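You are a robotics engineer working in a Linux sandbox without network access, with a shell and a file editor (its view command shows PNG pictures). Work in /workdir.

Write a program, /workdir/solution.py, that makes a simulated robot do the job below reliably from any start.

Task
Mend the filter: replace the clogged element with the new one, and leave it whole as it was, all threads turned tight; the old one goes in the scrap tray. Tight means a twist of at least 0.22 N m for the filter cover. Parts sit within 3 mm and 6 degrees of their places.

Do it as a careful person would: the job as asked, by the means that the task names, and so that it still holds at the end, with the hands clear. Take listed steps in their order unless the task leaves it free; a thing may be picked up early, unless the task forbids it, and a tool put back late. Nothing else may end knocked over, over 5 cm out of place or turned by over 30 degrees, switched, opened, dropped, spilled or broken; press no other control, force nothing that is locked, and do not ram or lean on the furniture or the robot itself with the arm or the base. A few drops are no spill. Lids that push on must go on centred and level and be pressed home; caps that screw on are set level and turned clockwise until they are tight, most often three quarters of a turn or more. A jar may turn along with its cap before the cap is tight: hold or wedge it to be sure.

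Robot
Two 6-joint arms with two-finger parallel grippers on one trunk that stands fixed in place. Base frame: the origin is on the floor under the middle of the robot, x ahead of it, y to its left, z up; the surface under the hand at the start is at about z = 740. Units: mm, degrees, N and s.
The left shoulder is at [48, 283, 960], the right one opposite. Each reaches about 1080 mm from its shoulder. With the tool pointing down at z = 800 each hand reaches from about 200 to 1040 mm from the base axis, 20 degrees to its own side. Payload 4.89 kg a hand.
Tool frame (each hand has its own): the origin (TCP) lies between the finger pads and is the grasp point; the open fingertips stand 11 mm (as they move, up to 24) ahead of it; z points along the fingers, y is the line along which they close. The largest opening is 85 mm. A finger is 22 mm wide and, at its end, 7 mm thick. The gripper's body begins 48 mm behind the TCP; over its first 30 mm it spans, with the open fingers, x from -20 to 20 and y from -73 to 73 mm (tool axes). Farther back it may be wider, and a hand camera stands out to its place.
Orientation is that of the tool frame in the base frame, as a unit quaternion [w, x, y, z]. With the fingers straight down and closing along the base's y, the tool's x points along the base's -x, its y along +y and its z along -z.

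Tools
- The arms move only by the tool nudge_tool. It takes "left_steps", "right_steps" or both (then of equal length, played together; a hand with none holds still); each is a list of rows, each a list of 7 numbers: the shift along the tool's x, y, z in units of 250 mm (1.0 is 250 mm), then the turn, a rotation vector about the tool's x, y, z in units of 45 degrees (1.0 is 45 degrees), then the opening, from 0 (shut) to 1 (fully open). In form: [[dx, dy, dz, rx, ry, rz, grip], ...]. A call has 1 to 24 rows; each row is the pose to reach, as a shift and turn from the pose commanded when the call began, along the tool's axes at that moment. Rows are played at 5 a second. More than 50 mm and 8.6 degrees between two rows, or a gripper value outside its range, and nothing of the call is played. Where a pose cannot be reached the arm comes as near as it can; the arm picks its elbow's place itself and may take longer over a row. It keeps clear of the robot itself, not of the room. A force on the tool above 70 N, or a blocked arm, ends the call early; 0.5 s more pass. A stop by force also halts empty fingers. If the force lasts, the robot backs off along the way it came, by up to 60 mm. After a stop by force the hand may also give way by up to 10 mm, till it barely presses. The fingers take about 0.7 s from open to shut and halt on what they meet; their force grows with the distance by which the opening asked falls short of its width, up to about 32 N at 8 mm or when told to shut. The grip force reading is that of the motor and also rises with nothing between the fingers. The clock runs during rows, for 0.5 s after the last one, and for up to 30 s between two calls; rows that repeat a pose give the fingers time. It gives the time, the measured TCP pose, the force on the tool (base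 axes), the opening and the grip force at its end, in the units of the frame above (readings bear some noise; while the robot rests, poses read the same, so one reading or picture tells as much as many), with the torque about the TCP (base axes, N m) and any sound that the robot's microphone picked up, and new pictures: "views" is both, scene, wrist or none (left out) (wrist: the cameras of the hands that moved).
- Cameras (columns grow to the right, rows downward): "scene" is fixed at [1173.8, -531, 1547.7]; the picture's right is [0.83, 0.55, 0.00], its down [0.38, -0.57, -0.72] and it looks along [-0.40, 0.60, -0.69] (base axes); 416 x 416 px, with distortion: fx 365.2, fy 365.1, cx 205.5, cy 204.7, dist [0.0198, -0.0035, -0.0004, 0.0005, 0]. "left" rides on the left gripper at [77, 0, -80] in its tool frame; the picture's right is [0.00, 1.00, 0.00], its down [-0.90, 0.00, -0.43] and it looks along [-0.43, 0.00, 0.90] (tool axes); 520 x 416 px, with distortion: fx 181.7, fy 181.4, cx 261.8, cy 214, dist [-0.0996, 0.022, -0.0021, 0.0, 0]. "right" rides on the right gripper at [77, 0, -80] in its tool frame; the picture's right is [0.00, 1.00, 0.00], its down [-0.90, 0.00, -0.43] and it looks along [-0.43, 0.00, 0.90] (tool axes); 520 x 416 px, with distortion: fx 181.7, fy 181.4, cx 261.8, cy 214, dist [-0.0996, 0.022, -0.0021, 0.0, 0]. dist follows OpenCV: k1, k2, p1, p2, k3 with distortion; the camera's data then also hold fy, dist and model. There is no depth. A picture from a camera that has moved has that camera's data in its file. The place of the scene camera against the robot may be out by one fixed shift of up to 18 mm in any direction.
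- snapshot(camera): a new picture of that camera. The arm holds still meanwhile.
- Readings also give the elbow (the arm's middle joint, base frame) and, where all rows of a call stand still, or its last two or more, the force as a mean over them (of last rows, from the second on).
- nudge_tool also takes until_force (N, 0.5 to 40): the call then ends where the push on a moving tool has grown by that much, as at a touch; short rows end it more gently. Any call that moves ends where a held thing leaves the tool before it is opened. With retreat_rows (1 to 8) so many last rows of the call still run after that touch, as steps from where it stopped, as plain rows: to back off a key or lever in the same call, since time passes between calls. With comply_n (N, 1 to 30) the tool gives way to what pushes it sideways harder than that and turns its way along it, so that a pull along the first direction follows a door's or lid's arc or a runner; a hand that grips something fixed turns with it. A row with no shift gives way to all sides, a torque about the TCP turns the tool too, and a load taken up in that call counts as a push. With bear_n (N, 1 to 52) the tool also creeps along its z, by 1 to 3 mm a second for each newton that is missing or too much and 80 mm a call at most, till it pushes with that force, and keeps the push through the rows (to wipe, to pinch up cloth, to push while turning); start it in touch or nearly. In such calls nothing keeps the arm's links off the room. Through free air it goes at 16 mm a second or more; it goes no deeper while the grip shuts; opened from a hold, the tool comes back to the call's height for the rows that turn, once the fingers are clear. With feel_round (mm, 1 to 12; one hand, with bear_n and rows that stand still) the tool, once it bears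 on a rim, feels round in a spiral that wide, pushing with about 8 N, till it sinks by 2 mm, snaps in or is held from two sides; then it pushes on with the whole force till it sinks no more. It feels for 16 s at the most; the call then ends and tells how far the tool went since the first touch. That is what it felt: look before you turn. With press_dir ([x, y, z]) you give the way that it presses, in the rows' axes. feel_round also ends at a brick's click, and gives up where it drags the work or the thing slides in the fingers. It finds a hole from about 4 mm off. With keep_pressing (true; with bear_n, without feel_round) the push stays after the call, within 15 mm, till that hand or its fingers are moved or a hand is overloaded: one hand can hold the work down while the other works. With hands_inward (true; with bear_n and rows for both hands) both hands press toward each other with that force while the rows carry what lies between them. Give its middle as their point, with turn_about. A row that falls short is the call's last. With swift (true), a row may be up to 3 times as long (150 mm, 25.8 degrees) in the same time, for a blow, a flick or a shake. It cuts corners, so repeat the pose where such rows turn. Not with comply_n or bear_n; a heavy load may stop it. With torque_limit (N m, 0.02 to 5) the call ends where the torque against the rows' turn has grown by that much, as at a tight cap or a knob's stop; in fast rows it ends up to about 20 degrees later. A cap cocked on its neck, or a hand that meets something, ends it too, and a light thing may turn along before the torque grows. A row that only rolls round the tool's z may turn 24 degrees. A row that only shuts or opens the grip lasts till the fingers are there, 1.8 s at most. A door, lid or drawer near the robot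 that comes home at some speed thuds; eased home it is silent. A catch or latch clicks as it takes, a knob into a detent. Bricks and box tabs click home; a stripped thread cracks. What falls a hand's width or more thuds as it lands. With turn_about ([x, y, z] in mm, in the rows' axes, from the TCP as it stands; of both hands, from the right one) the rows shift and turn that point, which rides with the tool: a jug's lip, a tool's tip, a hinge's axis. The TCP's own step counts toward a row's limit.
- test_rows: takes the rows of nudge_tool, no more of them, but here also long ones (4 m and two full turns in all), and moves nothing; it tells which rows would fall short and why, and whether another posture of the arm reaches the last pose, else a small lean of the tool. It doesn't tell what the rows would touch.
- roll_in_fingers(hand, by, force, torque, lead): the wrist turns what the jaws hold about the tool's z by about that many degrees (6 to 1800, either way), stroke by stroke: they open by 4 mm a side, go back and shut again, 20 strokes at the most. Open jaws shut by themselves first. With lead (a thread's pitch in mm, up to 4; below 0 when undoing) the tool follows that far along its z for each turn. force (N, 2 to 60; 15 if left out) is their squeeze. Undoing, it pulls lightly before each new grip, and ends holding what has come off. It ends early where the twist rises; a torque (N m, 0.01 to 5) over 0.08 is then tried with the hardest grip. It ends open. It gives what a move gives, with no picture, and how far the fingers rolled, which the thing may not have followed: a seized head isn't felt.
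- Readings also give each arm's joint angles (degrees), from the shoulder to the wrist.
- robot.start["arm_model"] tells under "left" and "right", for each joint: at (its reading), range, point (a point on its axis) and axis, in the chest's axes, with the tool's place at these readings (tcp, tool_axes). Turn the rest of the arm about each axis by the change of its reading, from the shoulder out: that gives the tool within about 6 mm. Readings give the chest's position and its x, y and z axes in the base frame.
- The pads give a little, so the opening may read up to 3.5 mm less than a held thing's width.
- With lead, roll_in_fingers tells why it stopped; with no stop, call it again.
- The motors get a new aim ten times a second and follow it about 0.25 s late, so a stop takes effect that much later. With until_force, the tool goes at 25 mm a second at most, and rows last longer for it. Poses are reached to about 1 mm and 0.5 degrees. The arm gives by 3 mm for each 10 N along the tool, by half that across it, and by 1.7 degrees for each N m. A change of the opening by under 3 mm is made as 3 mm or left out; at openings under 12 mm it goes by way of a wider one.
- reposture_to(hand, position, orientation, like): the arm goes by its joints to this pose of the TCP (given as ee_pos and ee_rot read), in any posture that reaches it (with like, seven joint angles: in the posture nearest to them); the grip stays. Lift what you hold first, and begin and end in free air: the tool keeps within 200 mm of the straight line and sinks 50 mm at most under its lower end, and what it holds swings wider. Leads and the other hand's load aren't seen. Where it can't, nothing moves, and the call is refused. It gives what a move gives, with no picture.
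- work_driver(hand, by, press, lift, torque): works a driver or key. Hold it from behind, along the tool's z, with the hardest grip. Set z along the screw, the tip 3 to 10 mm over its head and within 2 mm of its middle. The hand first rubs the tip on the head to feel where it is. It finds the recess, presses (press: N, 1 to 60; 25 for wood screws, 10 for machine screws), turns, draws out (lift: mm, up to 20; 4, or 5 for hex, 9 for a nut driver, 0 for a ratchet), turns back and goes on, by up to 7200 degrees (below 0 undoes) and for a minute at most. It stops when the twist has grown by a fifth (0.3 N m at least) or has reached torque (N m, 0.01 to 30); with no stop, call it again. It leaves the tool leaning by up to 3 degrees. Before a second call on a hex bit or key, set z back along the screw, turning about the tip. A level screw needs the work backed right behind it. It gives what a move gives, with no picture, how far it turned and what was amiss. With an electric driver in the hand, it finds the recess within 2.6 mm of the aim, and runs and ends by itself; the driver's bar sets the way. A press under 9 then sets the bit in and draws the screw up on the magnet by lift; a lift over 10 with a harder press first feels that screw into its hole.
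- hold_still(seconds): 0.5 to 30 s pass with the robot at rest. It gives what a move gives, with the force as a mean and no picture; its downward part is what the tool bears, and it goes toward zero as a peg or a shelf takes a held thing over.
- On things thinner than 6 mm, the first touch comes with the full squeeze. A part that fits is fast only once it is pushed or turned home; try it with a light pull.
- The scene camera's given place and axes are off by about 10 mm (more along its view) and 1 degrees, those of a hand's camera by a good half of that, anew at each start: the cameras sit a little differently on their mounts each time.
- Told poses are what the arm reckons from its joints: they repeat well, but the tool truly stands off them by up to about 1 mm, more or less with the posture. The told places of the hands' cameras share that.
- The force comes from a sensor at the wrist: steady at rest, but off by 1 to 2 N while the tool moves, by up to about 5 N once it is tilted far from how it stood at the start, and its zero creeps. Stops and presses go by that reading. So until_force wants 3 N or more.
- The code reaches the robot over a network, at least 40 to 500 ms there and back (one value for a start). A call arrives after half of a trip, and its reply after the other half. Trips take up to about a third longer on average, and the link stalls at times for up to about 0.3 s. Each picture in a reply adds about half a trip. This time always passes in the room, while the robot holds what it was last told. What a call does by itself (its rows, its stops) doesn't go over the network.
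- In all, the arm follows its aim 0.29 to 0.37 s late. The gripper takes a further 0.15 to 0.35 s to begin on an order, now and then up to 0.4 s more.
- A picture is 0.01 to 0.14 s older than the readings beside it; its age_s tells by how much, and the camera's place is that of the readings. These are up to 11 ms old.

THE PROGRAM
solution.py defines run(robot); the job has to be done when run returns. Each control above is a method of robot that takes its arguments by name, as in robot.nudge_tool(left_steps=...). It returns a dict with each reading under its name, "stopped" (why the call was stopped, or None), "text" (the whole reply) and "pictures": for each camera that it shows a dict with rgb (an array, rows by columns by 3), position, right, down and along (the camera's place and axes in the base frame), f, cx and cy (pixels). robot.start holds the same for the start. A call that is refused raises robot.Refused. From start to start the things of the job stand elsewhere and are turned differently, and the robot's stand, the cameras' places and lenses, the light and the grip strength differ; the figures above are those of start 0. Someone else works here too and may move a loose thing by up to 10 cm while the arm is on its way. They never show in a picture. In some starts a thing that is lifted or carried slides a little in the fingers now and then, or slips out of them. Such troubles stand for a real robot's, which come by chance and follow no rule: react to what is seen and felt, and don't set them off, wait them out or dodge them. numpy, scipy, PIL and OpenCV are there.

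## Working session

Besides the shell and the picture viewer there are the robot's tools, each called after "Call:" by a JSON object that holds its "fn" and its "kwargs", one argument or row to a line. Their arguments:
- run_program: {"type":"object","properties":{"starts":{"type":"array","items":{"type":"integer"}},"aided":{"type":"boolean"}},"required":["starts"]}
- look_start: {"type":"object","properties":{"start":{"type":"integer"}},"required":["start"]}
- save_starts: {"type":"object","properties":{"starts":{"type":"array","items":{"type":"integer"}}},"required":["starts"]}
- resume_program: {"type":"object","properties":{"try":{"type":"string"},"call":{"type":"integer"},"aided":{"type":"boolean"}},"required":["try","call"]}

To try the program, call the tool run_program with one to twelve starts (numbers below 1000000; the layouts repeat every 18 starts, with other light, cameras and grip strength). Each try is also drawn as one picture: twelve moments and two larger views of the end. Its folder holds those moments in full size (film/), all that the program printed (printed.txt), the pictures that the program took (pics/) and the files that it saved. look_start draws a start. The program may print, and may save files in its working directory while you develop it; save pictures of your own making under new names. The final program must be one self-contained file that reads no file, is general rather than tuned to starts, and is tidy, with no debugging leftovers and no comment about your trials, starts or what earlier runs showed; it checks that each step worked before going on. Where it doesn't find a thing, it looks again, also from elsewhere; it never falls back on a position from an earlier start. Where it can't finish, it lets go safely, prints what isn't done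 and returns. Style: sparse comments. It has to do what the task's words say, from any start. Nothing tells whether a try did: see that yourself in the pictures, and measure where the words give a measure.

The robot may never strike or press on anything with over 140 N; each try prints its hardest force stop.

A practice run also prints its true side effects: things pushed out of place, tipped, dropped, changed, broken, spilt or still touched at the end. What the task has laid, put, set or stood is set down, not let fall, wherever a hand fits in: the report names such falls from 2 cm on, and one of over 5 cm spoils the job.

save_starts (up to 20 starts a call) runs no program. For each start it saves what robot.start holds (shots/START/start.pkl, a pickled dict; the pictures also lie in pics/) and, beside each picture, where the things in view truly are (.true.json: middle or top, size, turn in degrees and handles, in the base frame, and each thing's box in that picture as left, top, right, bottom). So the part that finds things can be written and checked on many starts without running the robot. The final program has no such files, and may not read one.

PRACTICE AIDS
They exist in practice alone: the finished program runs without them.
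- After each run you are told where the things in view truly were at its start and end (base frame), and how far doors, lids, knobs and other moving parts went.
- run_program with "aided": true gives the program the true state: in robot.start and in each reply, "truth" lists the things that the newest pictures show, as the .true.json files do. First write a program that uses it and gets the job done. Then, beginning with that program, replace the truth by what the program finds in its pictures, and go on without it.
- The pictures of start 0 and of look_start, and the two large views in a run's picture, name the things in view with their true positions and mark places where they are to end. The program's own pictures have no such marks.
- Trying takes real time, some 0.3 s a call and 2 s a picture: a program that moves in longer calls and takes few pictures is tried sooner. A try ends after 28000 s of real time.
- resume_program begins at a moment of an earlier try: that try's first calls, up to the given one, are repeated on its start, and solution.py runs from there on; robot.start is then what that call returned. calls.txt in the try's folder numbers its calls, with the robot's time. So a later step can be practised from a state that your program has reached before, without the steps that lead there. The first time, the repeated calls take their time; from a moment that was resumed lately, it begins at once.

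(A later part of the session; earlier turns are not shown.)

```bash
cd /workdir && cat dev/src/00_head.py dev/src/10_parts.py dev/src/20_arm.py
```

```text
"""Replace the element of the return filter: cover, valve with spring and old element out; new element, valve, spring and cover in."""
import contextlib
import itertools

import cv2
import numpy as np
from scipy.spatial.transform import Rotation

TABLE = 740.0
LOW = TABLE + 165.0    # nothing on the table but the leaflet stands higher
UP = np.array([0.0, 0.0, 1.0])
SIDES = ('left', 'right')
CAMERA = np.array([77.0, 0.0, -80.0])


class Failed(Exception):
    """The job cannot go on."""


class Astray(Failed):
    """Things are out of sight or out of reach."""

    def __init__(self, names, why):
        super().__init__(f'{why} the ' + ' and the '.join(names))
        self.names = names


class Bumped(Exception):
    """A move did not arrive."""


class NoWay(Bumped):
    """A move was not begun."""


class Changed(Exception):
    """Something is not where the step was planned for."""


class Dropped(Exception):
    """The held thing left the fingers."""


def wrap(deg):
    return (deg + 180.0) % 360.0 - 180.0


def heading(v):
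    return np.degrees(np.arctan2(v[..., 1], v[..., 0]))


def direction(yaw, tilt=90.0):
    yaw, tilt = np.broadcast_arrays(np.radians(yaw), np.radians(tilt))
    return np.stack([np.cos(yaw) * np.sin(tilt), np.sin(yaw) * np.sin(tilt), np.cos(tilt)], -1)


def unit(v):
    return v / np.maximum(np.linalg.norm(v, axis=-1, keepdims=True), 1e-9)


def at(xy, z):
    return np.array([xy[0], xy[1], z], float)


def tool_axes(pose):
    """A pose is (x, y, z, yaw, lean): the jaws close level, and a positive lean points the fingers away from the camera."""
    yaw, lean = pose[..., 3], pose[..., 4]
    return np.stack([direction(yaw, 270.0 - lean), direction(yaw + 90.0), direction(yaw, 180.0 - lean)], -1)


def tip_reach(width):
    return np.sqrt(57.05 ** 2 - (width / 2 - 5.0) ** 2) - 32.5


# ---------------------------------------------------------------- the things

def combined(a, b):
    return np.hypot(np.maximum(a, 0), np.maximum(b, 0)) + np.minimum(np.maximum(a, b), 0)


class Can:
    """A cylinder along z."""

    def __init__(self, radius, low, high, look, x=0.0, y=0.0):
        self.radius, self.low, self.high, self.look, self.xy = radius, low, high, look, np.array([x, y], float)
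        self.corners = np.array([at(self.xy + radius * direction(a)[:2], z) for a in range(0, 360, 30)
                                 for z in np.linspace(low, high, 2 + int((high - low) / 20))])

    def gap(self, p):
        radial = np.hypot(p[..., 0] - self.xy[0], p[..., 1] - self.xy[1])
        return combined(radial - self.radius, np.maximum(self.low - p[..., 2], p[..., 2] - self.high))

    def span(self, eye, rays):
        """Where rays enter and leave it."""
        x, y = eye[..., 0] - self.xy[0], eye[..., 1] - self.xy[1]
        a, b = rays[..., 0] ** 2 + rays[..., 1] ** 2 + 1e-12, rays[..., 0] * x + rays[..., 1] * y
        root = np.sqrt(np.maximum(b * b - a * (x * x + y * y - self.radius ** 2), 0))
        low, high = ((z - eye[..., 2]) / (rays[..., 2] + 1e-12) for z in (self.low, self.high))
        return np.maximum((-b - root) / a, np.minimum(low, high)), np.minimum((root - b) / a, np.maximum(low, high))

    def edges(self, eye):
        """Points on its outline as seen from the eye, and the way that the outline runs there."""
        turn = np.linspace(0, 360, int(np.clip(4 * self.radius, 20, 96)), endpoint=False)
        rel = eye[:2] - self.xy
        grazing = heading(rel) + np.array([-1, 1]) * np.degrees(np.arccos(min(self.radius / (np.hypot(*rel) + 1e-6), 1)))
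        rises = np.arange(self.low + 2.5, self.high - 2, 2.5)
        points = [self.radius * direction(turn) + at(self.xy, z) for z in (self.low, self.high)]
        points += [self.radius * direction(a) + at(self.xy, 0) + np.outer(rises, UP) for a in grazing]
        return np.vstack(points), np.vstack([direction(turn + 90)] * 2 + [np.tile(UP, (2 * len(rises), 1))])


class Prism:
    """A convex, anticlockwise profile in y and z, drawn out along x."""

    def __init__(self, profile, low, high, look):
        self.profile, self.low, self.high, self.look = np.array(profile, float), low, high, look
        self.sides = np.roll(self.profile, -1, 0) - self.profile
        self.corners = np.array([(x, y, z) for x in (low, high) for y, z in self.profile])
        self.normals = np.array([(0, z, -y) for y, z in unit(self.sides)] + [(-1, 0, 0), (1, 0, 0)])
        self.offsets = (self.corners @ self.normals.T).max(0)

    def gap(self, p):
        rel = p[..., None, 1:] - self.profile
        along = np.clip((rel * self.sides).sum(-1) / (self.sides ** 2).sum(-1), 0, 1)
        flat = np.linalg.norm(rel - along[..., None] * self.sides, axis=-1).min(-1)
        inside = (p @ self.normals[:-2].T < self.offsets[:-2]).all(-1)
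        return combined(np.where(inside, -flat, flat), np.maximum(self.low - p[..., 0], p[..., 0] - self.high))

    def span(self, eye, rays):
        near, far = -np.inf, np.inf
        for normal, offset in zip(self.normals, self.offsets):
            slope = rays @ normal + 1e-12
            depth = (offset - eye @ normal) / slope
            near, far = np.where(slope < 0, np.maximum(near, depth), near), np.where(slope > 0, np.minimum(far, depth), far)
        return near, far

    def edges(self, eye):
        ends = self.corners.reshape(2, -1, 3)
        points, runs = [], []
        for a, b in zip(np.vstack([*ends, ends[0]]), np.vstack([*np.roll(ends, 1, 1), ends[1]])):
            length = np.linalg.norm(b - a)
            steps = np.arange(6.0, length - 5, max(4.0, length / 50))
            points.append(a + np.outer(steps, unit(b - a)))
            runs.append(np.tile(unit(b - a), (len(steps), 1)))
        return np.vstack(points), np.vstack(runs)


def block(x, y, z, look):
    return Prism([(y[0], z[0]), (y[1], z[0]), (y[1], z[1]), (y[0], z[1])], *x, look)


def walls(x, y, top, look):
    return [block(*span, (0, top), look) for span in (((-x, x), (-y, 2 - y)), ((-x, x), (y - 2, y)), ((-x, 2 - x), (-y, y)), ((x - 2, x), (-y, y)))]


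class Thing:
    """Solids in a frame of their own. The first so many have sharp outlines."""

    def __init__(self, solids, sharp=None):
        self.solids, self.sharp = solids, solids[:sharp]
        self.corners = np.vstack([solid.corners for solid in solids])
        self.low, self.high = self.corners.min(0), self.corners.max(0)
        self.size = np.linalg.norm(self.corners, axis=1).max()

    def gap(self, points):
        gap = np.linalg.norm(np.maximum(np.maximum(self.low - points, points - self.high), 0), axis=-1)
        near = gap < 95
        gap[near] = np.min([solid.gap(points[near]) for solid in self.solids], 0)
        return gap

    def cast(self, eye, rays):
        """How far each ray goes, and the look of what it meets."""
        depth, look = np.full(rays.shape[:-1], np.inf), np.zeros(rays.shape[:-1], int)
        for solid in self.solids:
            near, far = solid.span(eye, rays)
            first = (near < far) & (far > 0) & (near < depth)
            depth[first], look[first] = near[first], LOOK[solid.look]
        return depth, look


class Part(Thing):
    """A round part of the filter, with its middle at the origin."""

    def __init__(self, solids, width, grip, depth, seat, floor, mouth, catches, rests):
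        super().__init__(solids)
        self.width, self.loose = width, min(85.0, width + 18.0)    # the jaws' opening on it, and when they let it go
        self.grip, self.depth = grip, depth    # the point of its axis that is held, and how far the fingertips pass it
        self.seat = seat      # heights over the table in the whole filter: of its middle,
        self.floor = floor    # of what the fingers must keep over,
        self.mouth = mouth    # and of what its foot must clear on the way in and out
        self.catches = catches    # how far over its place it stops on an edge if it comes in off centre
        self.rests = rests        # tilts at which it lies still
        self.half, self.radius = round(self.high[2]), self.high[0]

    def height(self, tilt):
        """Of its middle over what it rests on."""
        cos, sin = np.cos(np.radians(tilt)), np.abs(np.sin(np.radians(tilt)))
        return np.max([can.radius * sin - z * cos for can in self.solids for z in (can.low, can.high)], axis=0)


def element(pleats):
    solids = [Can(19.5, -40, -37, 'steel'), Can(18.8, -37, 37, pleats), Can(19.5, 37, 40, 'steel'), Can(8.5, -40.1, 40.1, pleats)]
    return Part(solids, 39, 29, 11, 66, 84, 81.5, (55.5, 12), (0, 90))


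PARTS = {
    'cover': Part([Can(29.5, -37, 35, 'black'), Can(27.7, 35, 37, 'black'), Can(26, -37.1, -36, 'hole')],
                  58, 14, 14, 114, 75, 138, (4.5,), (0, 90, 180)),
    'valve': Part([Can(7.5, -13, -5, 'blue'), Can(15.5, -5, 5, 'blue'), Can(7, 5, 13, 'brass')],
                  31, 0, 9, 111, 107.5, 106, (6.5,), (0, 42, 90, 142, 180)),
    'spring': Part([Can(10.5, -11, 11, 'wire'), Can(7, -11.1, 11.1, 'any')], 21, 1, 7, 127, 118, 124, (7.5,), (0, 90)),
    'old element': element('sludge'),
    'new element': element('paper'),
}
THREAD, PITCH = 6.0, 2.0    # the cover's seat is where its thread begins
TRAY, TRAY_FLOOR = np.array([75.0, 55.0, 32.0]), 4.0
THINGS = dict(
    PARTS,
    laden=Thing(PARTS['valve'].solids + [Can(10.5, 5, 27, 'wire')]),    # the valve with the spring on it
    filter=Thing([block((-85, 85), (-60, 60), (0, 6.5), 'red')]
                 + [Can(8.9, 6.5, 8, 'steel', x, y) for x in (-72, 72) for y in (-47, 47)]
                 + [Can(7, 8, 12.3, 'steel', x, y) for x in (-72, 72) for y in (-47, 47)]
                 + [block((-50, 50), (-33, 33), (6.5, 13), 'steel'), Can(30, 13, 71, 'steel'), Can(25, 71, 81.5, 'steel'),
                    Can(21, 81, 81.6, 'any'), block((-12, 12), (25, 40), (37, 61), 'steel'),
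                    block((-12, 12), (40, 48), (37, 61), 'brass'), block((-10, 10), (48, 61), (39, 59), 'red')], sharp=9),
    tray=Thing(walls(74.8, 54.8, 32, 'metal') + walls(75, 55, 31.8, 'any') + [block((-73, 73), (-53, 53), (0, TRAY_FLOOR), 'metal')],
               sharp=4),
    carton=Thing([block((-98, 98), (-72, 72), (0, 112), 'any')]),
    leaflet=Thing([Prism([(0, 0), (193, 0), (134, 265)], -210, 210, 'print')]),
)


class Pose:
    """Where a thing is: its origin, its z axis and the heading of its x axis. May hold many at once."""

    def __init__(self, centre, axis=UP, yaw=0.0):
        self.centre, self.yaw, axis = np.array(centre, float), np.array(yaw, float), unit(np.array(axis, float))
        side = unit(np.cross(axis, direction(self.yaw)) + 1e-7 * direction(self.yaw + 90))
        self.frame = np.stack([np.cross(side, axis), side, np.broadcast_to(axis, side.shape)], -1)

    @property
    def axis(self):
        return self.frame[..., 2]

    @property
    def tilt(self):
        return np.degrees(np.arccos(np.clip(self.axis[..., 2], -1, 1)))

    def local(self, points):
        rel = points - self.centre
        return (rel[..., None, :] @ self.frame)[..., 0, :] if self.frame.ndim > 2 else rel @ self.frame

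    def world(self, points):
        return points @ self.frame.T + self.centre

    def moved(self, shift, turn=(0.0, 0.0, 0.0)):
        pose = Pose(self.centre + shift, UP, self.yaw + turn[2])
        pose.frame = cv2.Rodrigues(np.radians(turn))[0] @ self.frame
        return pose


def riding(valve):
    """The spring's pose on the valve."""
    return valve.moved((PARTS['spring'].seat - PARTS['valve'].seat) * valve.axis)


class Room(dict):
    """What is known to stand on the table: poses by name."""

    def seat(self, name, over=0.0):
        return Pose(self['filter'].centre + (PARTS[name].seat + over) * UP)

    def on_filter(self, name):
        rel = self[name].centre - self['filter'].centre
        return np.hypot(*rel[:2]) < 25 and rel[2] > 55

    def in_place(self, name):
        """Whether a part is where it has to end."""
        if name == 'old element':
            inside = self['tray'].local(self[name].centre)
            return (np.abs(inside[:2]) < TRAY[:2] - 15).all() and inside[2] < TRAY_FLOOR + PARTS[name].half + 4
        miss = self[name].centre - self.seat(name, -THREAD * (name == 'cover')).centre
        return np.hypot(*miss[:2]) < 4 and abs(miss[2]) < 2.5 and self[name].tilt < 6

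    def riders(self, name):
        rides = name == 'valve' and {name, 'spring'} <= set(self) and np.linalg.norm(self['spring'].centre - riding(self[name]).centre) < 5
        return ('spring',) if rides and self[name].tilt < 20 else ()

    def put(self, name, pose):
        self.update({rider: riding(pose) for rider in self.riders(name)}, **{name: pose})

    def having(self, name, pose):
        room = Room(self)
        room.put(name, pose)
        return room

    def forget(self, name):
        for each in (*self.riders(name), name):
            self.pop(each, None)

    def without(self, *names):
        return Room({name: pose for name, pose in self.items() if name not in names})

    def ground(self, points):
        """Height of what lies under each point."""
        tops = np.column_stack([points[:, :2], np.full(len(points), TABLE + 400)])
        drops = [THINGS[name].cast(pose.local(tops), np.tile(-pose.frame[2], (len(tops), 1)))[0] for name, pose in self.items()
                 if name != 'leaflet']
        return TABLE + 400 - np.min(drops + [np.full(len(tops), 400.0)], 0)

    def gap(self, points, skip=()):
        """Distance from points to the nearest thing, the table itself aside."""
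        gaps = [THINGS[name].gap(pose.local(points)) - 4 * (name == 'leaflet') for name, pose in self.items() if name not in skip]
        return np.min(gaps + [np.full(points.shape[:-1], 999.0)], 0)

    def beyond_leaflet(self, points):
        return self['leaflet'].local(points)[..., 1] if 'leaflet' in self else np.zeros(points.shape[:-1])


# ---------------------------------------------------------------- reach and clearance

class Arm:
    """Closed-form kinematics of one arm, elbow up."""

    def __init__(self, start, side):
        model = start['arm_model'][side]
        point = np.array(model['point']) + start['chest position']
        across = np.array(model['axis'][1])
        self.base, self.range = point[0], np.array(model['range'])[[0, 1, 3, 4, 5, 6]]
        self.sign = 1.0 if side == 'right' else -1.0
        span = lambda i, j: np.linalg.norm(np.cross(point[j] - point[i], across))
        offset = lambda i: abs((point[i] - point[0]) @ across)
        self.upper, self.fore = span(1, 3), span(3, 4)
        self.shifts = offset(1), offset(4), offset(5)
        tcp = np.array(model['tcp']) + start['chest position']
        self.wrist = (tcp - point[5]) @ np.array(model['axis'][5]) * -self.sign
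        self.tool = abs((tcp - point[5]) @ np.array(model['axis'][6]))

    def solve(self, poses):
        """Joint angles, whether they are within reach, and the arm's corner points."""
        axes = tool_axes(poses)
        x, z = axes[..., 0], axes[..., 2]
        last = poses[:, :3] - self.tool * z
        rel = last - self.base
        swing = heading(rel) - self.sign * np.degrees(np.arcsin(np.clip(self.shifts[2] / np.hypot(rel[:, 0], rel[:, 1]), 0, 1)))
        out, inward = direction(swing), direction(swing + 90.0 * self.sign)
        link = unit(np.cross(z, inward)) * self.sign
        middle = last - self.wrist * link
        r, h = ((middle - self.base) * out).sum(1), middle[:, 2] - self.base[2]
        cosine = (r * r + h * h - self.upper ** 2 - self.fore ** 2) / (2 * self.upper * self.fore)
        bend = np.arccos(np.clip(cosine, -1, 1))
        lift = np.degrees(np.arctan2(r, h) - np.arctan2(self.fore * np.sin(bend), self.upper + self.fore * np.cos(bend)))
        pitch = np.degrees(np.arctan2((link * out).sum(1), link[:, 2]))
        tilt = np.degrees(np.arccos(np.clip((z * inward).sum(1), -1, 1)))
        roll = np.degrees(np.arctan2((np.cross(x, link) * z).sum(1), -(x * link).sum(1))) * self.sign
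        joints = np.stack([swing * self.sign, lift, np.degrees(bend), lift + np.degrees(bend) - pitch + 90.0, tilt, roll], 1)
        ok = ((joints > self.range[:, 0] + 4) & (joints < self.range[:, 1] - 4)).all(1)
        ok &= (joints[:, 2] > 14) & (np.abs(tilt - 90) < 65) & (r > 200)
        elbow = self.base + self.upper * direction(swing, lift)
        corners = [self.base + self.shifts[0] * inward, elbow + self.shifts[0] * inward, elbow + self.shifts[1] * inward,
                   middle - (self.shifts[2] - self.shifts[1]) * inward, middle, last, poses[:, :3] - 110.0 * z]
        return joints, ok, corners

    @staticmethod
    def balls(corners):
        points, radii = [], []
        for a, b, count, radius in zip(corners, corners[1:], (12, 4, 16, 5, 4, 5), (54, 60, 41, 44, 44, 42)):
            points.append(a[:, None] + np.linspace(0, 1, count)[:, None] * (b - a)[:, None])
            radii += [radius] * count
        return np.concatenate(points, 1), np.array(radii, float)


def hand_balls(width, load):
    tip, balls = tip_reach(width), []
    for side in (-1, 1):
        balls += [(x, side * (width / 2 + 3.5), tip - 3.5 - back, 3.5) for x in (-7.5, 0, 7.5) for back in (0, 10, 20, 30)]
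        balls += [(x, side * (width / 2 + 10.5), tip - 13 - back, 5) for x in (-4, 4) for back in (0, 10, 20)]
        balls += [(0, side * (width / 2 + 13), tip - 46, 13), (0, side * max(45, width / 2 + 13), -64, 19), (0, side * 22, -72, 22)]
    balls += [(0, 0, -72, 22), (82, 0, -91, 27), (50, 0, -110, 18)]
    balls += [(*corner, 0) for name, pose in load for corner in pose.world(PARTS[name].corners)]
    balls = np.array(balls, float)
    return balls[:, :3], balls[:, 3]


def clearance(arm, room, poses, width, load=(), skip=()):
    """For each pose: the room left round the arm and camera, and round the fingers and their load. Negative if out of reach."""
    poses = np.atleast_2d(poses)
    _, ok, corners = arm.solve(poses)
    arm_room, hand_room = np.full(len(poses), -99.0), np.full(len(poses), -99.0)
    if not ok.any():
        return arm_room, hand_room
    links, link_radii = arm.balls([c[ok] for c in corners])
    gaps = np.minimum(room.gap(links), links[..., 2] - TABLE)
    # Until the carton has been seen, it may stand anywhere behind the leaflet's foot.
    behind = (room.beyond_leaflet(links) > -20) & ('carton' not in room)
    gaps = (np.where(behind, np.minimum(gaps, links[..., 2] - TABLE - 112), gaps) - link_radii).min(1)
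    points, radii = hand_balls(width, load)
    world = np.einsum('nij,kj->nki', tool_axes(poses[ok]), points) + poses[ok, None, :3]
    near = room.gap(world, skip) - radii
    bulky = np.flatnonzero(radii > 15)
    arm_room[ok] = np.minimum(gaps, np.minimum(near[:, bulky], world[:, bulky, 2] - TABLE - radii[bulky]).min(1) + 3)
    hand_room[ok] = near.min(1)
    return arm_room, hand_room


def densify(corners, step, turn=8.0):
    poses = [corners[0]]
    for a, b in zip(corners, corners[1:]):
        count = int(np.ceil(max(np.linalg.norm((b - a)[:3]) / step, np.linalg.norm((b - a)[3:]) / turn, 1e-6)))
        poses += list(a + (b - a) * np.linspace(0, 1, count + 1)[1:, None])
    return np.array(poses)


def raised(pose, by):
    return pose + np.array([0, 0, by, 0, 0])


def route(arm, room, start, goal, width, load=()):
    """Corners of a short way with room to spare, or None."""
    def length(way):
        steps = np.diff(way, axis=0)
        return np.linalg.norm(steps[:, :3], axis=1).sum() + 0.5 * np.abs(steps[:, 3:]).sum() + 20 * len(way)

    low = max(start[2], goal[2])
    ways = [[start, goal]]
    for height in [low] + list(np.arange(low + 15, 1130, 20)):
        over_start, over_goal = raised(start, height - start[2]), raised(goal, height - goal[2])
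        ways += [[start, over_start, goal], [start, over_goal, goal], [start, over_start, over_goal, goal]]
    rng = np.random.default_rng(0)
    for _ in range(500):
        vias = [start + (goal - start) * share + rng.normal(size=5) * [70, 70, 50, 10, 0] * rng.uniform(0.3, 1.6)
                for share in np.sort(rng.uniform(-0.1, 1.1, rng.integers(1, 3)))]
        for via in vias:
            via[2] = max(via[2], min(start[2], goal[2])) + rng.uniform(0, 60)
            via[4] *= rng.integers(0, 2)
        ways.append([start, *vias, goal])
    ends = np.array(clearance(arm, room, np.array([start, goal]), width, load))
    ways = sorted((np.array(way) for way in ways), key=length)
    for margins in ((22, 14), (10, 6)):
        for way in ways:
            poses = densify(way, 12.0, 6.0)
            joints, ok, _ = arm.solve(poses)
            if not ok[1:].all() or np.abs(np.diff(joints, axis=0)).max() > 40:
                continue
            # Near a tight end the margin only has to grow from what it is there.
            rel = poses[:, None, :3] - [start[:3], goal[:3]]
            away = np.maximum(np.hypot(rel[..., 0], rel[..., 1]), np.abs(rel[..., 2]) - 45)
            need = np.minimum(np.array(margins)[:, None], (ends[:, None, :] - 0.5 + 0.15 * away).min(2))
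            if (np.array(clearance(arm, room, poses, width, load)) >= need)[:, 1:].all():
                return way
    return None
```

```bash
cd /workdir && cat dev/src/30_hand.py dev/src/40_plan.py
```

```text
# ---------------------------------------------------------------- moving a hand

class Hand:
    def __init__(self, job, side):
        self.job, self.side = job, side
        self.arm = Arm(job.robot.start, side)
        self.opening = 85.0
        self.load = []              # names of what it holds, with their poses in the hand
        self.mount = np.zeros(6)    # its camera's shift and turn from where it is told to be
        self.middles = []           # where held parts were seen along the line of the jaws
        self.home = np.array([470.0, -470.0 * self.arm.sign, 1120.0, 0.0, 0.0])

    def read(self, key):
        return np.array(self.job.reply[self.side + '_' + key], float)

    @property
    def axes(self):
        return Rotation.from_quat(np.roll(self.read('ee_rot'), -1)).as_matrix()

    @property
    def pose(self):
        axes, joints = self.axes, self.read('joint angles')
        yaw, about = heading(axes[:, 1]) - 90.0, self.arm.sign * (joints[0] - joints[6])
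        lean = np.degrees(np.arctan2(axes[:, 2] @ direction(yaw), -axes[2, 2]))
        return np.array([*self.read('ee_pos'), about + wrap(yaw - about), lean])

    @property
    def tool(self):
        return Pose(self.read('ee_pos'), self.axes[:, 2], heading(self.axes[:, 0]))

    @property
    def width(self):
        return float(self.read('width'))

    def facing(self, point):
        """The yaw that puts the wrist's roll in the middle of its range."""
        rel = np.asarray(point)[..., :2] - self.arm.base[:2]
        return heading(rel) - self.arm.sign * np.degrees(np.arcsin(np.minimum(self.arm.shifts[2] / np.linalg.norm(rel, axis=-1), 1)))

    def play(self, rows, **options):
        """Rows of (shift in mm, turn in degrees). Tells whether a touch or a twist ended them."""
        steps = [[float(v) for v in (*np.divide(row[:3], 250), *np.divide(row[3:], 45), self.opening / 85)] for row in rows]
        try:
            self.job.reply = self.job.robot.nudge_tool(**{self.side + '_steps': steps}, **options)
        except self.job.robot.Refused as error:
            raise Failed(f'a move was refused ({error})')
        stop = self.job.reply['stopped'] or ''
        if self.load and ('left the tool' in stop or self.opening == 0 and self.width < PARTS[self.load[0][0]].width - 6):
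            raise Dropped()
        if stop and 'asked' not in stop and 'left the tool' not in stop:
            raise Bumped(stop)
        return bool(stop)

    def follow(self, corners, step=40.0, **options):
        poses, last = [], self.pose
        for corner in corners:
            poses += [last] * bool(poses) + list(densify([last, corner], step)[1:])
            last = corner
        while poses:
            batch, poses = np.array(poses[:21]), poses[21:]
            axes = self.axes
            turns = Rotation.from_matrix(axes.T @ tool_axes(batch)).as_rotvec(degrees=True)
            rows = np.hstack([(batch[:, :3] - self.read('ee_pos')) @ axes, turns])
            lead_in = np.linspace(0, 1, 2 + int(np.linalg.norm(turns[0]) / 8.5))[1:-1, None] * rows[0]
            if self.play(np.vstack([lead_in, rows])[:24], **options):
                return True
        return False

    def settle(self, pose):
        for _ in range(3):
            miss = np.abs(self.pose - pose)
            if np.hypot(*miss[:2]) < 0.4 and miss[2] < 0.7 and miss[3:].max() < 0.4:
                return
            self.follow([pose])

    def go(self, goal):
        """To a pose, round whatever is in the way. Down among the things it goes slowly and stops at a touch."""
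        width = self.width if self.load else self.opening
        way = route(self.arm, self.job.room, self.pose, goal, width, self.load)
        if way is None:
            raise NoWay(f'no free way for the {self.side} hand')
        (points, radii), stretches = hand_balls(width, self.load), []
        for a, b in zip(way, way[1:]):
            poses = densify([a, b], 8.0)[1:]
            rising = b[2] - a[2] > 3 * np.linalg.norm(np.delete(b - a, 2))
            low = ((poses[:, 2:3] + tool_axes(poses)[:, 2] @ points.T - radii).min(1) < LOW) & ~rising
            stretches += [(low[i], poses[i]) for i in np.flatnonzero(np.append(np.diff(low), True))]
        for low, group in itertools.groupby(stretches, lambda stretch: stretch[0]):
            corners = [corner for _, corner in group]
            if low:
                self.creep(corners)
            else:
                self.follow(corners, 22.0 if self.load else 40.0)
        if 3 < np.abs(self.pose - goal).max() < 20:
            self.creep([goal])
        if np.abs(self.pose - goal).max() > 5:
            raise Bumped(f'the {self.side} hand fell short')

    def creep(self, corners):
        if self.follow(corners, 8.0, until_force=10):
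            raise Bumped(f'the {self.side} hand met something')

    def rise(self, by):
        self.follow([raised(np.append(self.pose[:4], round(self.pose[4])), by)], 15.0)

    def grip(self, opening):
        self.opening = opening
        if opening > 0:
            self.load = []
        self.play([np.zeros(6)])
        for _ in range(3):
            if (self.width > opening - 4) if opening else self.read('grasp_force') > 12:
                break
            self.play([np.zeros(6)] * 2)

    def roll(self, angle, advance=0.0, step=8.0, **options):
        count = int(np.ceil(abs(angle) / step))
        return self.play(np.linspace(0, 1, count + 1)[1:, None] * [0, 0, advance, 0, 0, angle], **options)

    def feel(self):
        """Force and torque, averaged at rest."""
        self.job.reply = self.job.robot.hold_still(seconds=0.5)
        return self.read('mean force'), self.read('ft_torque')

    def sink(self, depth):
        """Creep down step by step. Tells whether nothing was felt in the way."""
        rest, end = self.feel()[0][2], self.pose[2] - depth
        for _ in range(int(2 * depth)):
            self.play([[*(-0.7 * self.axes[2]), 0, 0, 0]] * 3)
            if self.read('mean force')[2] - rest > 1.3:
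                return False
            if self.pose[2] < end:
                break
        return True

    def in_hand(self, pose):
        return Pose(self.tool.local(pose.centre), pose.axis @ self.axes)

    def in_room(self, pose):
        return Pose(self.tool.world(pose.centre), self.axes @ pose.axis)

    def hold(self, name, pose, riders):
        self.load = [(name, pose)] + [(rider, riding(pose)) for rider in riders]


# ---------------------------------------------------------------- choosing grips

LEANS = np.array([0, 10, -10, 20, -20, 30, -30, 35, -40, -50, -55, -60], float)
ROLLS = np.arange(-165.0, 166.0, 15.0)


class Goals:
    """Where a part may be set down: rows of (x, y, cost), on a ground, at a tilt, and perhaps with its axis heading one way."""

    def __init__(self, spots, ground=TABLE, tilt=0.0, headings=None, floor=None, lift=45.0):
        self.spots, self.ground, self.tilt, self.headings = np.reshape(spots, (-1, 3)), ground, tilt, headings
        self.floor, self.lift = ground + 2 if floor is None else floor, lift


class Move:
    """How a hand takes a part and where it sets it down. It hovers and lifts by so much over the pick."""

    def __init__(self, cost, hand, held, opening, pick, hover, lift, goals, spot, place):
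        self.cost, self.hand, self.held, self.opening = cost, hand, held, opening
        self.pick, self.hover, self.lift = pick, hover, lift
        self.goals, self.spot, self.place = goals, spot, place


def holding(held, centres, yaws, lean):
    """Poses of the hand that put the middle of a held part at these centres."""
    poses = np.column_stack([centres, yaws, np.full(len(yaws), lean)])
    poses[:, :3] -= tool_axes(poses) @ held.centre
    return poses


def pitch(held):
    """How far a held part's axis is swung from pointing back along the fingers."""
    return np.degrees(np.arctan2(held.axis[0], -held.axis[2]))


def grasp(part, tilt, lean, ends):
    """The part as it lies in the hand. Its tilt counts toward the hand's yaw; ends are (room under its middle, tilt, lean)."""
    angle = np.radians(-tilt - lean)
    axis, along = np.array([np.sin(angle), 0.0, -np.cos(angle)]), part.grip * np.cos(angle)
    depth = min([part.depth] + [(under + along * np.cos(np.radians(t)) - 11 * abs(np.sin(np.radians(l)))) / np.cos(np.radians(l))
                                for under, t, l in ends])
    return Pose((tip_reach(part.width) - depth) * UP - along * axis, axis) if depth > -1.5 else None


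def comfort(hand, room, poses, height, width, load=(), skip=()):
    """Cost of the upright stretch over each pose: infinite where something is in the way."""
    rooms = np.full((2, len(poses)), 1e3)
    for share in (0.0, 1.0, 0.5):
        alive = (rooms[0] > 6) & (rooms[1] > 0.7)
        if alive.any():
            rooms[:, alive] = np.minimum(rooms[:, alive], clearance(hand.arm, room, raised(poses[alive], share * height), width, load, skip))
    cost = 4 * np.maximum(0, 30 - rooms[0]) + 4 * np.maximum(0, 14 - rooms[1]) + 0.15 * np.abs(poses[:, 3] - hand.facing(poses))
    return np.where((rooms[0] > 6) & (rooms[1] > 0.7), cost, np.inf)


def placings(hand, room, name, held, goals, lean, skip, flip=False):
    """Spots among the goals, poses of the hand that set the held part there, and their costs."""
    part, spots = PARTS[name], goals.spots
    if goals.headings is None:
        spots = np.repeat(spots, len(ROLLS[1::2]), 0)
        yaws = hand.facing(spots) + np.tile(ROLLS[1::2], len(goals.spots))
    else:
        yaws = hand.facing(spots) + wrap(goals.headings + 180 * flip - hand.facing(spots))
    places = holding(held, np.column_stack([spots[:, :2], np.full(len(spots), goals.ground + part.height(goals.tilt))]), yaws, lean)
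    return spots, places, spots[:, 2] + comfort(hand, room, raised(places, 1.5), max(goals.lift, 45.0), part.loose, [(name, held)], skip)


def plan_move(room, name, pose, goals, hands, leans, seated, riders, whim):
    """The easiest way for one hand to take a part and set it on one of the goals, or None. Whim blurs the costs, to try other ways."""
    part, best = PARTS[name], None
    plumb = min(pose.tilt, 180 - pose.tilt) < 4
    skip = (name, *riders)
    stack = skip + ('filter', *(n for n in PARTS if n in room and room.on_filter(n)))
    under = pose.centre[2] - TABLE - part.floor if seated else part.height(pose.tilt) - 2
    top = pose.centre[2] + part.height(180 - pose.tilt) + 14 * len(riders)
    lift = max(TABLE + part.mouth + 5 - pose.centre[2] + part.height(pose.tilt) if seated else 0.0, 10.0)
    end_under = goals.ground + part.height(goals.tilt) - goals.floor
    for lean, hand, sign in itertools.product(leans, hands, (1,) if pose.tilt < 4 else (1, -1)):
        tilt = sign * (180.0 * round(pose.tilt / 180) if plumb else pose.tilt)
        for end_tilt in {goals.tilt, -goals.tilt}:
            end_lean = lean + tilt - end_tilt
            cost = 1.5 * (abs(lean) + abs(end_lean)) + 2 * (max(0, lean - 25) + max(0, end_lean - 25)) + 15 * hands.index(hand)
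            if not LEANS.min() - 3 <= end_lean <= LEANS.max() + 3 or best and cost > best.cost:
                continue
            held = grasp(part, tilt, lean, [(under, tilt, lean), (end_under, end_tilt, end_lean)])
            if held is None:
                continue
            ahead = hand.facing(pose.centre)
            yaws = ahead + ROLLS if plumb else np.array([ahead + wrap(heading(sign * pose.axis) - ahead)])
            picks = holding(held, np.tile(pose.centre, (len(yaws), 1)), yaws, lean)
            lowest = picks[0, 2] - tip_reach(part.width) * np.cos(np.radians(lean)) - 11 * abs(np.sin(np.radians(lean)))
            hover = max(top + 14 - lowest, lift)
            openings = (min(85.0, part.width + 26.0), part.width + 12.0)
            pick_costs = np.array([comfort(hand, room, picks, hover, opening, skip=stack if seated else skip) for opening in openings])
            pick_costs += [[0.0], [25.0]] + whim * (np.random.rand() + np.random.rand(*pick_costs.shape))
            if not np.isfinite(pick_costs).any():
                continue
            spots, places, place_cost = placings(hand, room, name, held, goals, end_lean, stack if goals.ground > TABLE + 20 else skip,
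                                                 end_tilt < 0)
            place_cost += whim * np.random.rand(len(places))
            total = cost + pick_costs[..., None] + place_cost + 0.2 * np.abs(picks[:, None, 3] - places[:, 3])
            k, i, j = np.unravel_index(np.argmin(total), total.shape)
            if np.isfinite(total[k, i, j]) and (best is None or total[k, i, j] < best.cost):
                best = Move(total[k, i, j], hand, held, openings[k], picks[i], hover, lift, goals, spots[j], places[j])
    return best


def plan_stroke(room, name, hands):
    """How the shut fingers can roll a part toward free room: the hand and its poses before and after, or None."""
    part, pose, found = PARTS[name], room[name], []
    ways = heading(pose.axis) + (np.array([90.0, 270.0]) if 20 < pose.tilt < 160 else np.arange(0.0, 360.0, 45.0))
    ahead = pose.centre + 18.0 * direction(ways)
    reach = np.min([np.linalg.norm(ahead - hand.arm.base, axis=1) for hand in hands], 0)
    way = ways[np.argmax(np.minimum(room.gap(ahead, (name,)), 90) - np.maximum(reach - 880, 0)
                         - 0.05 * np.linalg.norm(ahead - room['filter'].centre, axis=1))]
    skin = pose.world(part.corners)
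    top = at(skin[skin[:, 2] > skin[:, 2].max() - 0.3].mean(0), pose.centre[2] + part.height(180 - pose.tilt))
    for hand, lean in itertools.product(hands, LEANS):
        yaws = hand.facing(top) + wrap(way + np.arange(0.0, 360.0, 30.0) - hand.facing(top))
        edge = Pose([10.0 * np.sign(lean), 0.0, tip_reach(0.0)])
        starts, ends = (holding(edge, np.tile(top + by * part.radius * direction(way), (len(yaws), 1)), yaws, lean) for by in (-0.25, 1.2))
        costs = 1.5 * abs(lean) + sum(comfort(hand, room, poses, 35.0, 0.0, skip=(name,)) for poses in (starts, ends))
        found += [(cost, hand, start, end) for cost, start, end in zip(costs, starts, ends) if np.isfinite(cost)]
    return min(found, key=lambda item: item[0])[1:] if found else None


def vantages(hand, room, point, distance, count, skip=(), lowest=TABLE):
    """The cost of so many free poses, turned well apart, that have a point in sight about this far ahead, and the poses."""
    back, lean, roll = np.array(list(itertools.product((0, 25, 60, 110, 180), (0, 15, -15, 30, -30, -45), ROLLS[1::2])), float).T
    poses = np.column_stack([np.tile(point, (len(roll), 1)), hand.facing(point) + roll, lean])
    axes = tool_axes(poses)
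    poses[:, :3] -= axes[..., 2] * (distance + back[:, None])
    sight = point + np.linspace(0.1, 1, 30)[:, None] * (poses[:, :3] + axes @ CAMERA - point)[:, None]
    costs = back + 2 * np.abs(lean) + 0.1 * np.abs(roll) + 300 * (room.gap(sight, skip).min(1) < 0)
    costs += 5 * np.maximum(0, 30 - hand.arm.solve(poses)[0][:, 2])
    costs[(np.min(clearance(hand.arm, room, poses, hand.opening), 0) < 15) | (poses[:, 2] < lowest)] = np.inf
    total, chosen = 0.0, []
    for _ in range(count):
        best = np.argmin(costs)
        total += min(costs[best], 1e4)
        if np.isfinite(costs[best]):
            chosen.append(poses[best])
        costs += 300 * np.maximum(0, 1 - np.abs(wrap(roll - roll[best])) / 110)
        costs[best] = np.inf
    return total, chosen
```

```bash
cd /workdir && cat dev/src/50_eyes.py
```

```text
# ---------------------------------------------------------------- looking round

HIGH = 1110.0    # the hands keep this high until they know what stands on the table


class Eyes:
    """The two hands, and what their cameras tell of the room."""

    def __init__(self, robot):
        self.robot, self.reply = robot, robot.start
        self.room, self.top = Room(), Top()
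        self.hands = [Hand(self, side) for side in SIDES]
        self.main = self.active = self.hands[0]
        self.unsure = set()    # parts seen from afar only

    def other(self, hand):
        return self.hands[1 - self.hands.index(hand)]

    def use(self, hand):
        idle = self.other(hand)
        if np.abs(idle.pose - idle.home).max() > 20:
            idle.go(idle.home)
        self.active = hand
        return hand

    def look(self, hand):
        hand.feel()
        view = View(self.robot.snapshot(camera=hand.side)['pictures'][hand.side], hand.mount, self.top, hand.tool, hand.width)
        self.top.see(view)
        return view

    def circle(self, point, distance, count, hands=None, **limits):
        """Yield views of a point from so many sides."""
        plans = [(*vantages(hand, self.room, point, distance, count, **limits), hand) for hand in hands or self.hands]
        _, poses, hand = min(plans, key=lambda plan: plan[0] + 40 * count * (plan[2] is not self.active))
        poses.sort(key=lambda pose: pose[3], reverse=bool(hand.pose[3] > hand.facing(point)))
        for pose in poses:
            try:
                self.use(hand).go(pose)
            except NoWay:
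                continue
            yield self.look(hand)

    def close_views(self, name, count, hands=None):
        pose, riders = self.room[name], self.room.riders(name)
        top = pose.centre + (PARTS[name].height(180 - pose.tilt) + 14 * len(riders)) * UP
        return list(self.circle(top, 30.0, count, hands, skip=(name, *riders)))

    def scan(self, near, distance, **limits):
        """Yield views of the whole table, from one place outward."""
        points = np.array([at(near[:2] + offset, TABLE) for offset in itertools.product(np.arange(-720, 721, 240), repeat=2)])
        points = points[self.top.holds(points, 30)]
        for point in points[np.argsort(np.linalg.norm(points - near, axis=1))]:
            yield from self.circle(point, distance, 2, **limits)

    def search(self, names, views):
        for view in views:
            for name in names:
                pose = None if name in self.room else spot(view, self.room, name)
                if pose is not None:
                    self.room[name] = pose
                    self.unsure |= {name} & set(PARTS)
            for name in names:
                if name in self.unsure and name in self.room:
                    self.examine(name)
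            if all(name in self.room for name in names):
                return
        raise Astray([name for name in names if name not in self.room], 'cannot find')

    def examine(self, name):
        """Find out how a part lies, or that it is not there: first from a safe height, then from close by."""
        near = self.room[name].centre
        views = list(self.circle(near, 130.0, 2, skip=(name, *self.room.riders(name)), lowest=LOW + 30))
        self.room.forget(name)
        self.unsure &= set(self.room)
        if views:
            self.room[name] = locate(views, self.room.without(*self.unsure), name, near)
            self.unsure.add(name)
            views, near = self.close_views(name, 3), self.room[name].centre
            self.unsure.discard(name)
        if not views:
            return self.room.forget(name)
        pose = self.room[name] = study(views, self.room.without(*self.unsure), name, near)
        spring = None if 'spring' in self.unsure else self.room.get('spring')
        if name == 'valve' and (spring is None or np.linalg.norm(spring.centre - pose.centre) < 30):
            trial = Room(self.room, valve=Pose(pose.centre), spring=riding(Pose(pose.centre)))
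            trial.put(name, track(views, trial, name, 2.0))
            if min(evidence(views, trial, each, trial[each])[0] for each in ('valve', 'spring')) > 0.33:
                self.room.update(trial)
                self.unsure.discard('spring')
        if not borne_out(views, self.room, name, self.room[name]):
            self.room.forget(name)

    def confirm(self, views, name, rise=0.0):
        """Follow a thing and what rides on it in the views, and forget what they do not bear out."""
        if name in self.room:
            self.room.put(name, track(views, self.room, name, rise))
            for each in (name, *self.room.riders(name)):
                if each in self.room and not borne_out(views, self.room, each, self.room[each]):
                    self.room.forget(each)
        return name in self.room

    def review(self, view, names):
        """Note the things that have plainly gone elsewhere. Tells whether there are any."""
        moved = False
        for name in names:
            quality, shown = evidence([view], self.room, name, self.room[name])
            if shown > 0.3 and quality < 0.05:
                pose = spot(view, self.room.without(name, *self.room.riders(name)), name)
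                if pose is not None and np.linalg.norm(pose.centre - self.room[name].centre) > 12:
                    self.room.put(name, pose)
                    self.unsure |= {name} & set(PARTS)
                    moved = True
        return moved

    def inspect(self, hand, name):
        """Look at a part from where the hand is, and at all else that shows."""
        view, known = self.look(hand), len(self.room)
        self.confirm([view], name)
        others = [n for n in ('tray', *PARTS) if n in self.room and n not in (name, 'spring') and not self.room.on_filter(n)]
        if self.review(view, others) or len(self.room) < known:
            raise Changed()
        return self.room[name]

    def calibrate(self, hand):
        """Find how a hand's camera sits, and just where the filter stands."""
        self.room['cover'] = self.room.seat('cover', -THREAD)
        for sides in (3, 4, 5):
            views = list(self.circle(self.room['filter'].centre + 150 * UP, 170.0, 1, [hand])) + self.close_views('cover', sides, [hand])
            if align(views, self.room, hand.mount):
                return views
        raise Failed('cannot make out the filter')

    def get_ready(self):
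        views = [View(self.robot.start['pictures'][hand.side], hand.mount, self.top) for hand in self.hands]
        for hand, view in zip(self.hands, views):
            self.top.see(view)
            hand.follow([np.array([*hand.pose[:2], HIGH, 0, 0])])
        carton = find_carton(views) or find_carton([self.look(hand) for hand in self.hands if not hand.follow([hand.home])])
        if carton:
            self.room['carton'] = carton

    def survey(self):
        middle = self.top.cells[self.top.inward > 0].mean(0)
        self.search(['leaflet', 'filter'], self.scan(middle, HIGH - TABLE, lowest=HIGH - 1))
        self.main = min(self.hands, key=lambda hand: np.linalg.norm((hand.arm.base - self.room['filter'].centre)[:2]))
        views = self.calibrate(self.other(self.main)) + self.calibrate(self.main)
        self.room['leaflet'] = rest_near(views, self.room, 'leaflet', self.room['leaflet'].centre, 25.0)[0][1]
        for name in ('tray', 'new element'):
            self.search([name], itertools.chain(views[::-1], self.scan(self.room['filter'].centre, 250.0)))
        self.room.update({name: self.room.seat(name) for name in ('old element', 'valve', 'spring')})

    def note_grip(self, hand, name, pose, riders):
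        """The jaws have centred a part that stood at this pose: see where their middle truly is."""
        flat, pose = np.array([1.0, 0.0, 1.0]), hand.in_hand(pose)
        hand.hold(name, Pose(pose.centre * flat, pose.axis * flat), riders)
        if name != 'spring':
            room = Room(self.room, **{each: hand.in_room(held) for each, held in hand.load})
            seen = sharpen([self.look(hand)], room, name, [1.2, 1.5, 5, 0, 4, 0], frame=hand.axes)[0]
            hand.middles.append(np.clip(hand.in_hand(seen).centre[1], -1.5, 1.5))
        hand.hold(name, hand.load[0][1].moved([0, np.median(hand.middles or 0), 0]), riders)

    def check_grip(self, hand):
        """Look whether the held part has slid or swung in the fingers."""
        (name, held), riders = hand.load[0], [rider for rider, _ in hand.load[1:]]
        slides, swings = np.array(list(itertools.product(np.arange(0.0, 37.0, 2.0), (0, 5, -5, 10, -10, 16, -16, 24, -24)))).T
        turns = Rotation.from_rotvec(np.outer(swings, [0, 1, 0]), degrees=True)
        centres, axes = turns.apply(held.centre) - np.outer(slides, hand.axes[2]), turns.apply(held.axis)
        view, thing = self.look(hand), THINGS['laden' if riders else name]
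        patch = Patch(view, self.room, hand.tool.world(centres.mean(0)), thing.size + 25, 4000)
        scores, areas = patch.score(thing, Pose(hand.tool.world(centres), axes @ hand.axes.T))
        best = np.argmax(scores)
        if scores[best] - scores[0] > 0.15 * areas[0] and (slides[best] > 4 or abs(swings[best]) > 5):
            hand.hold(name, Pose(centres[best], axes[best]), riders)
            raise Bumped(f'the {name} has slid in the fingers')
```

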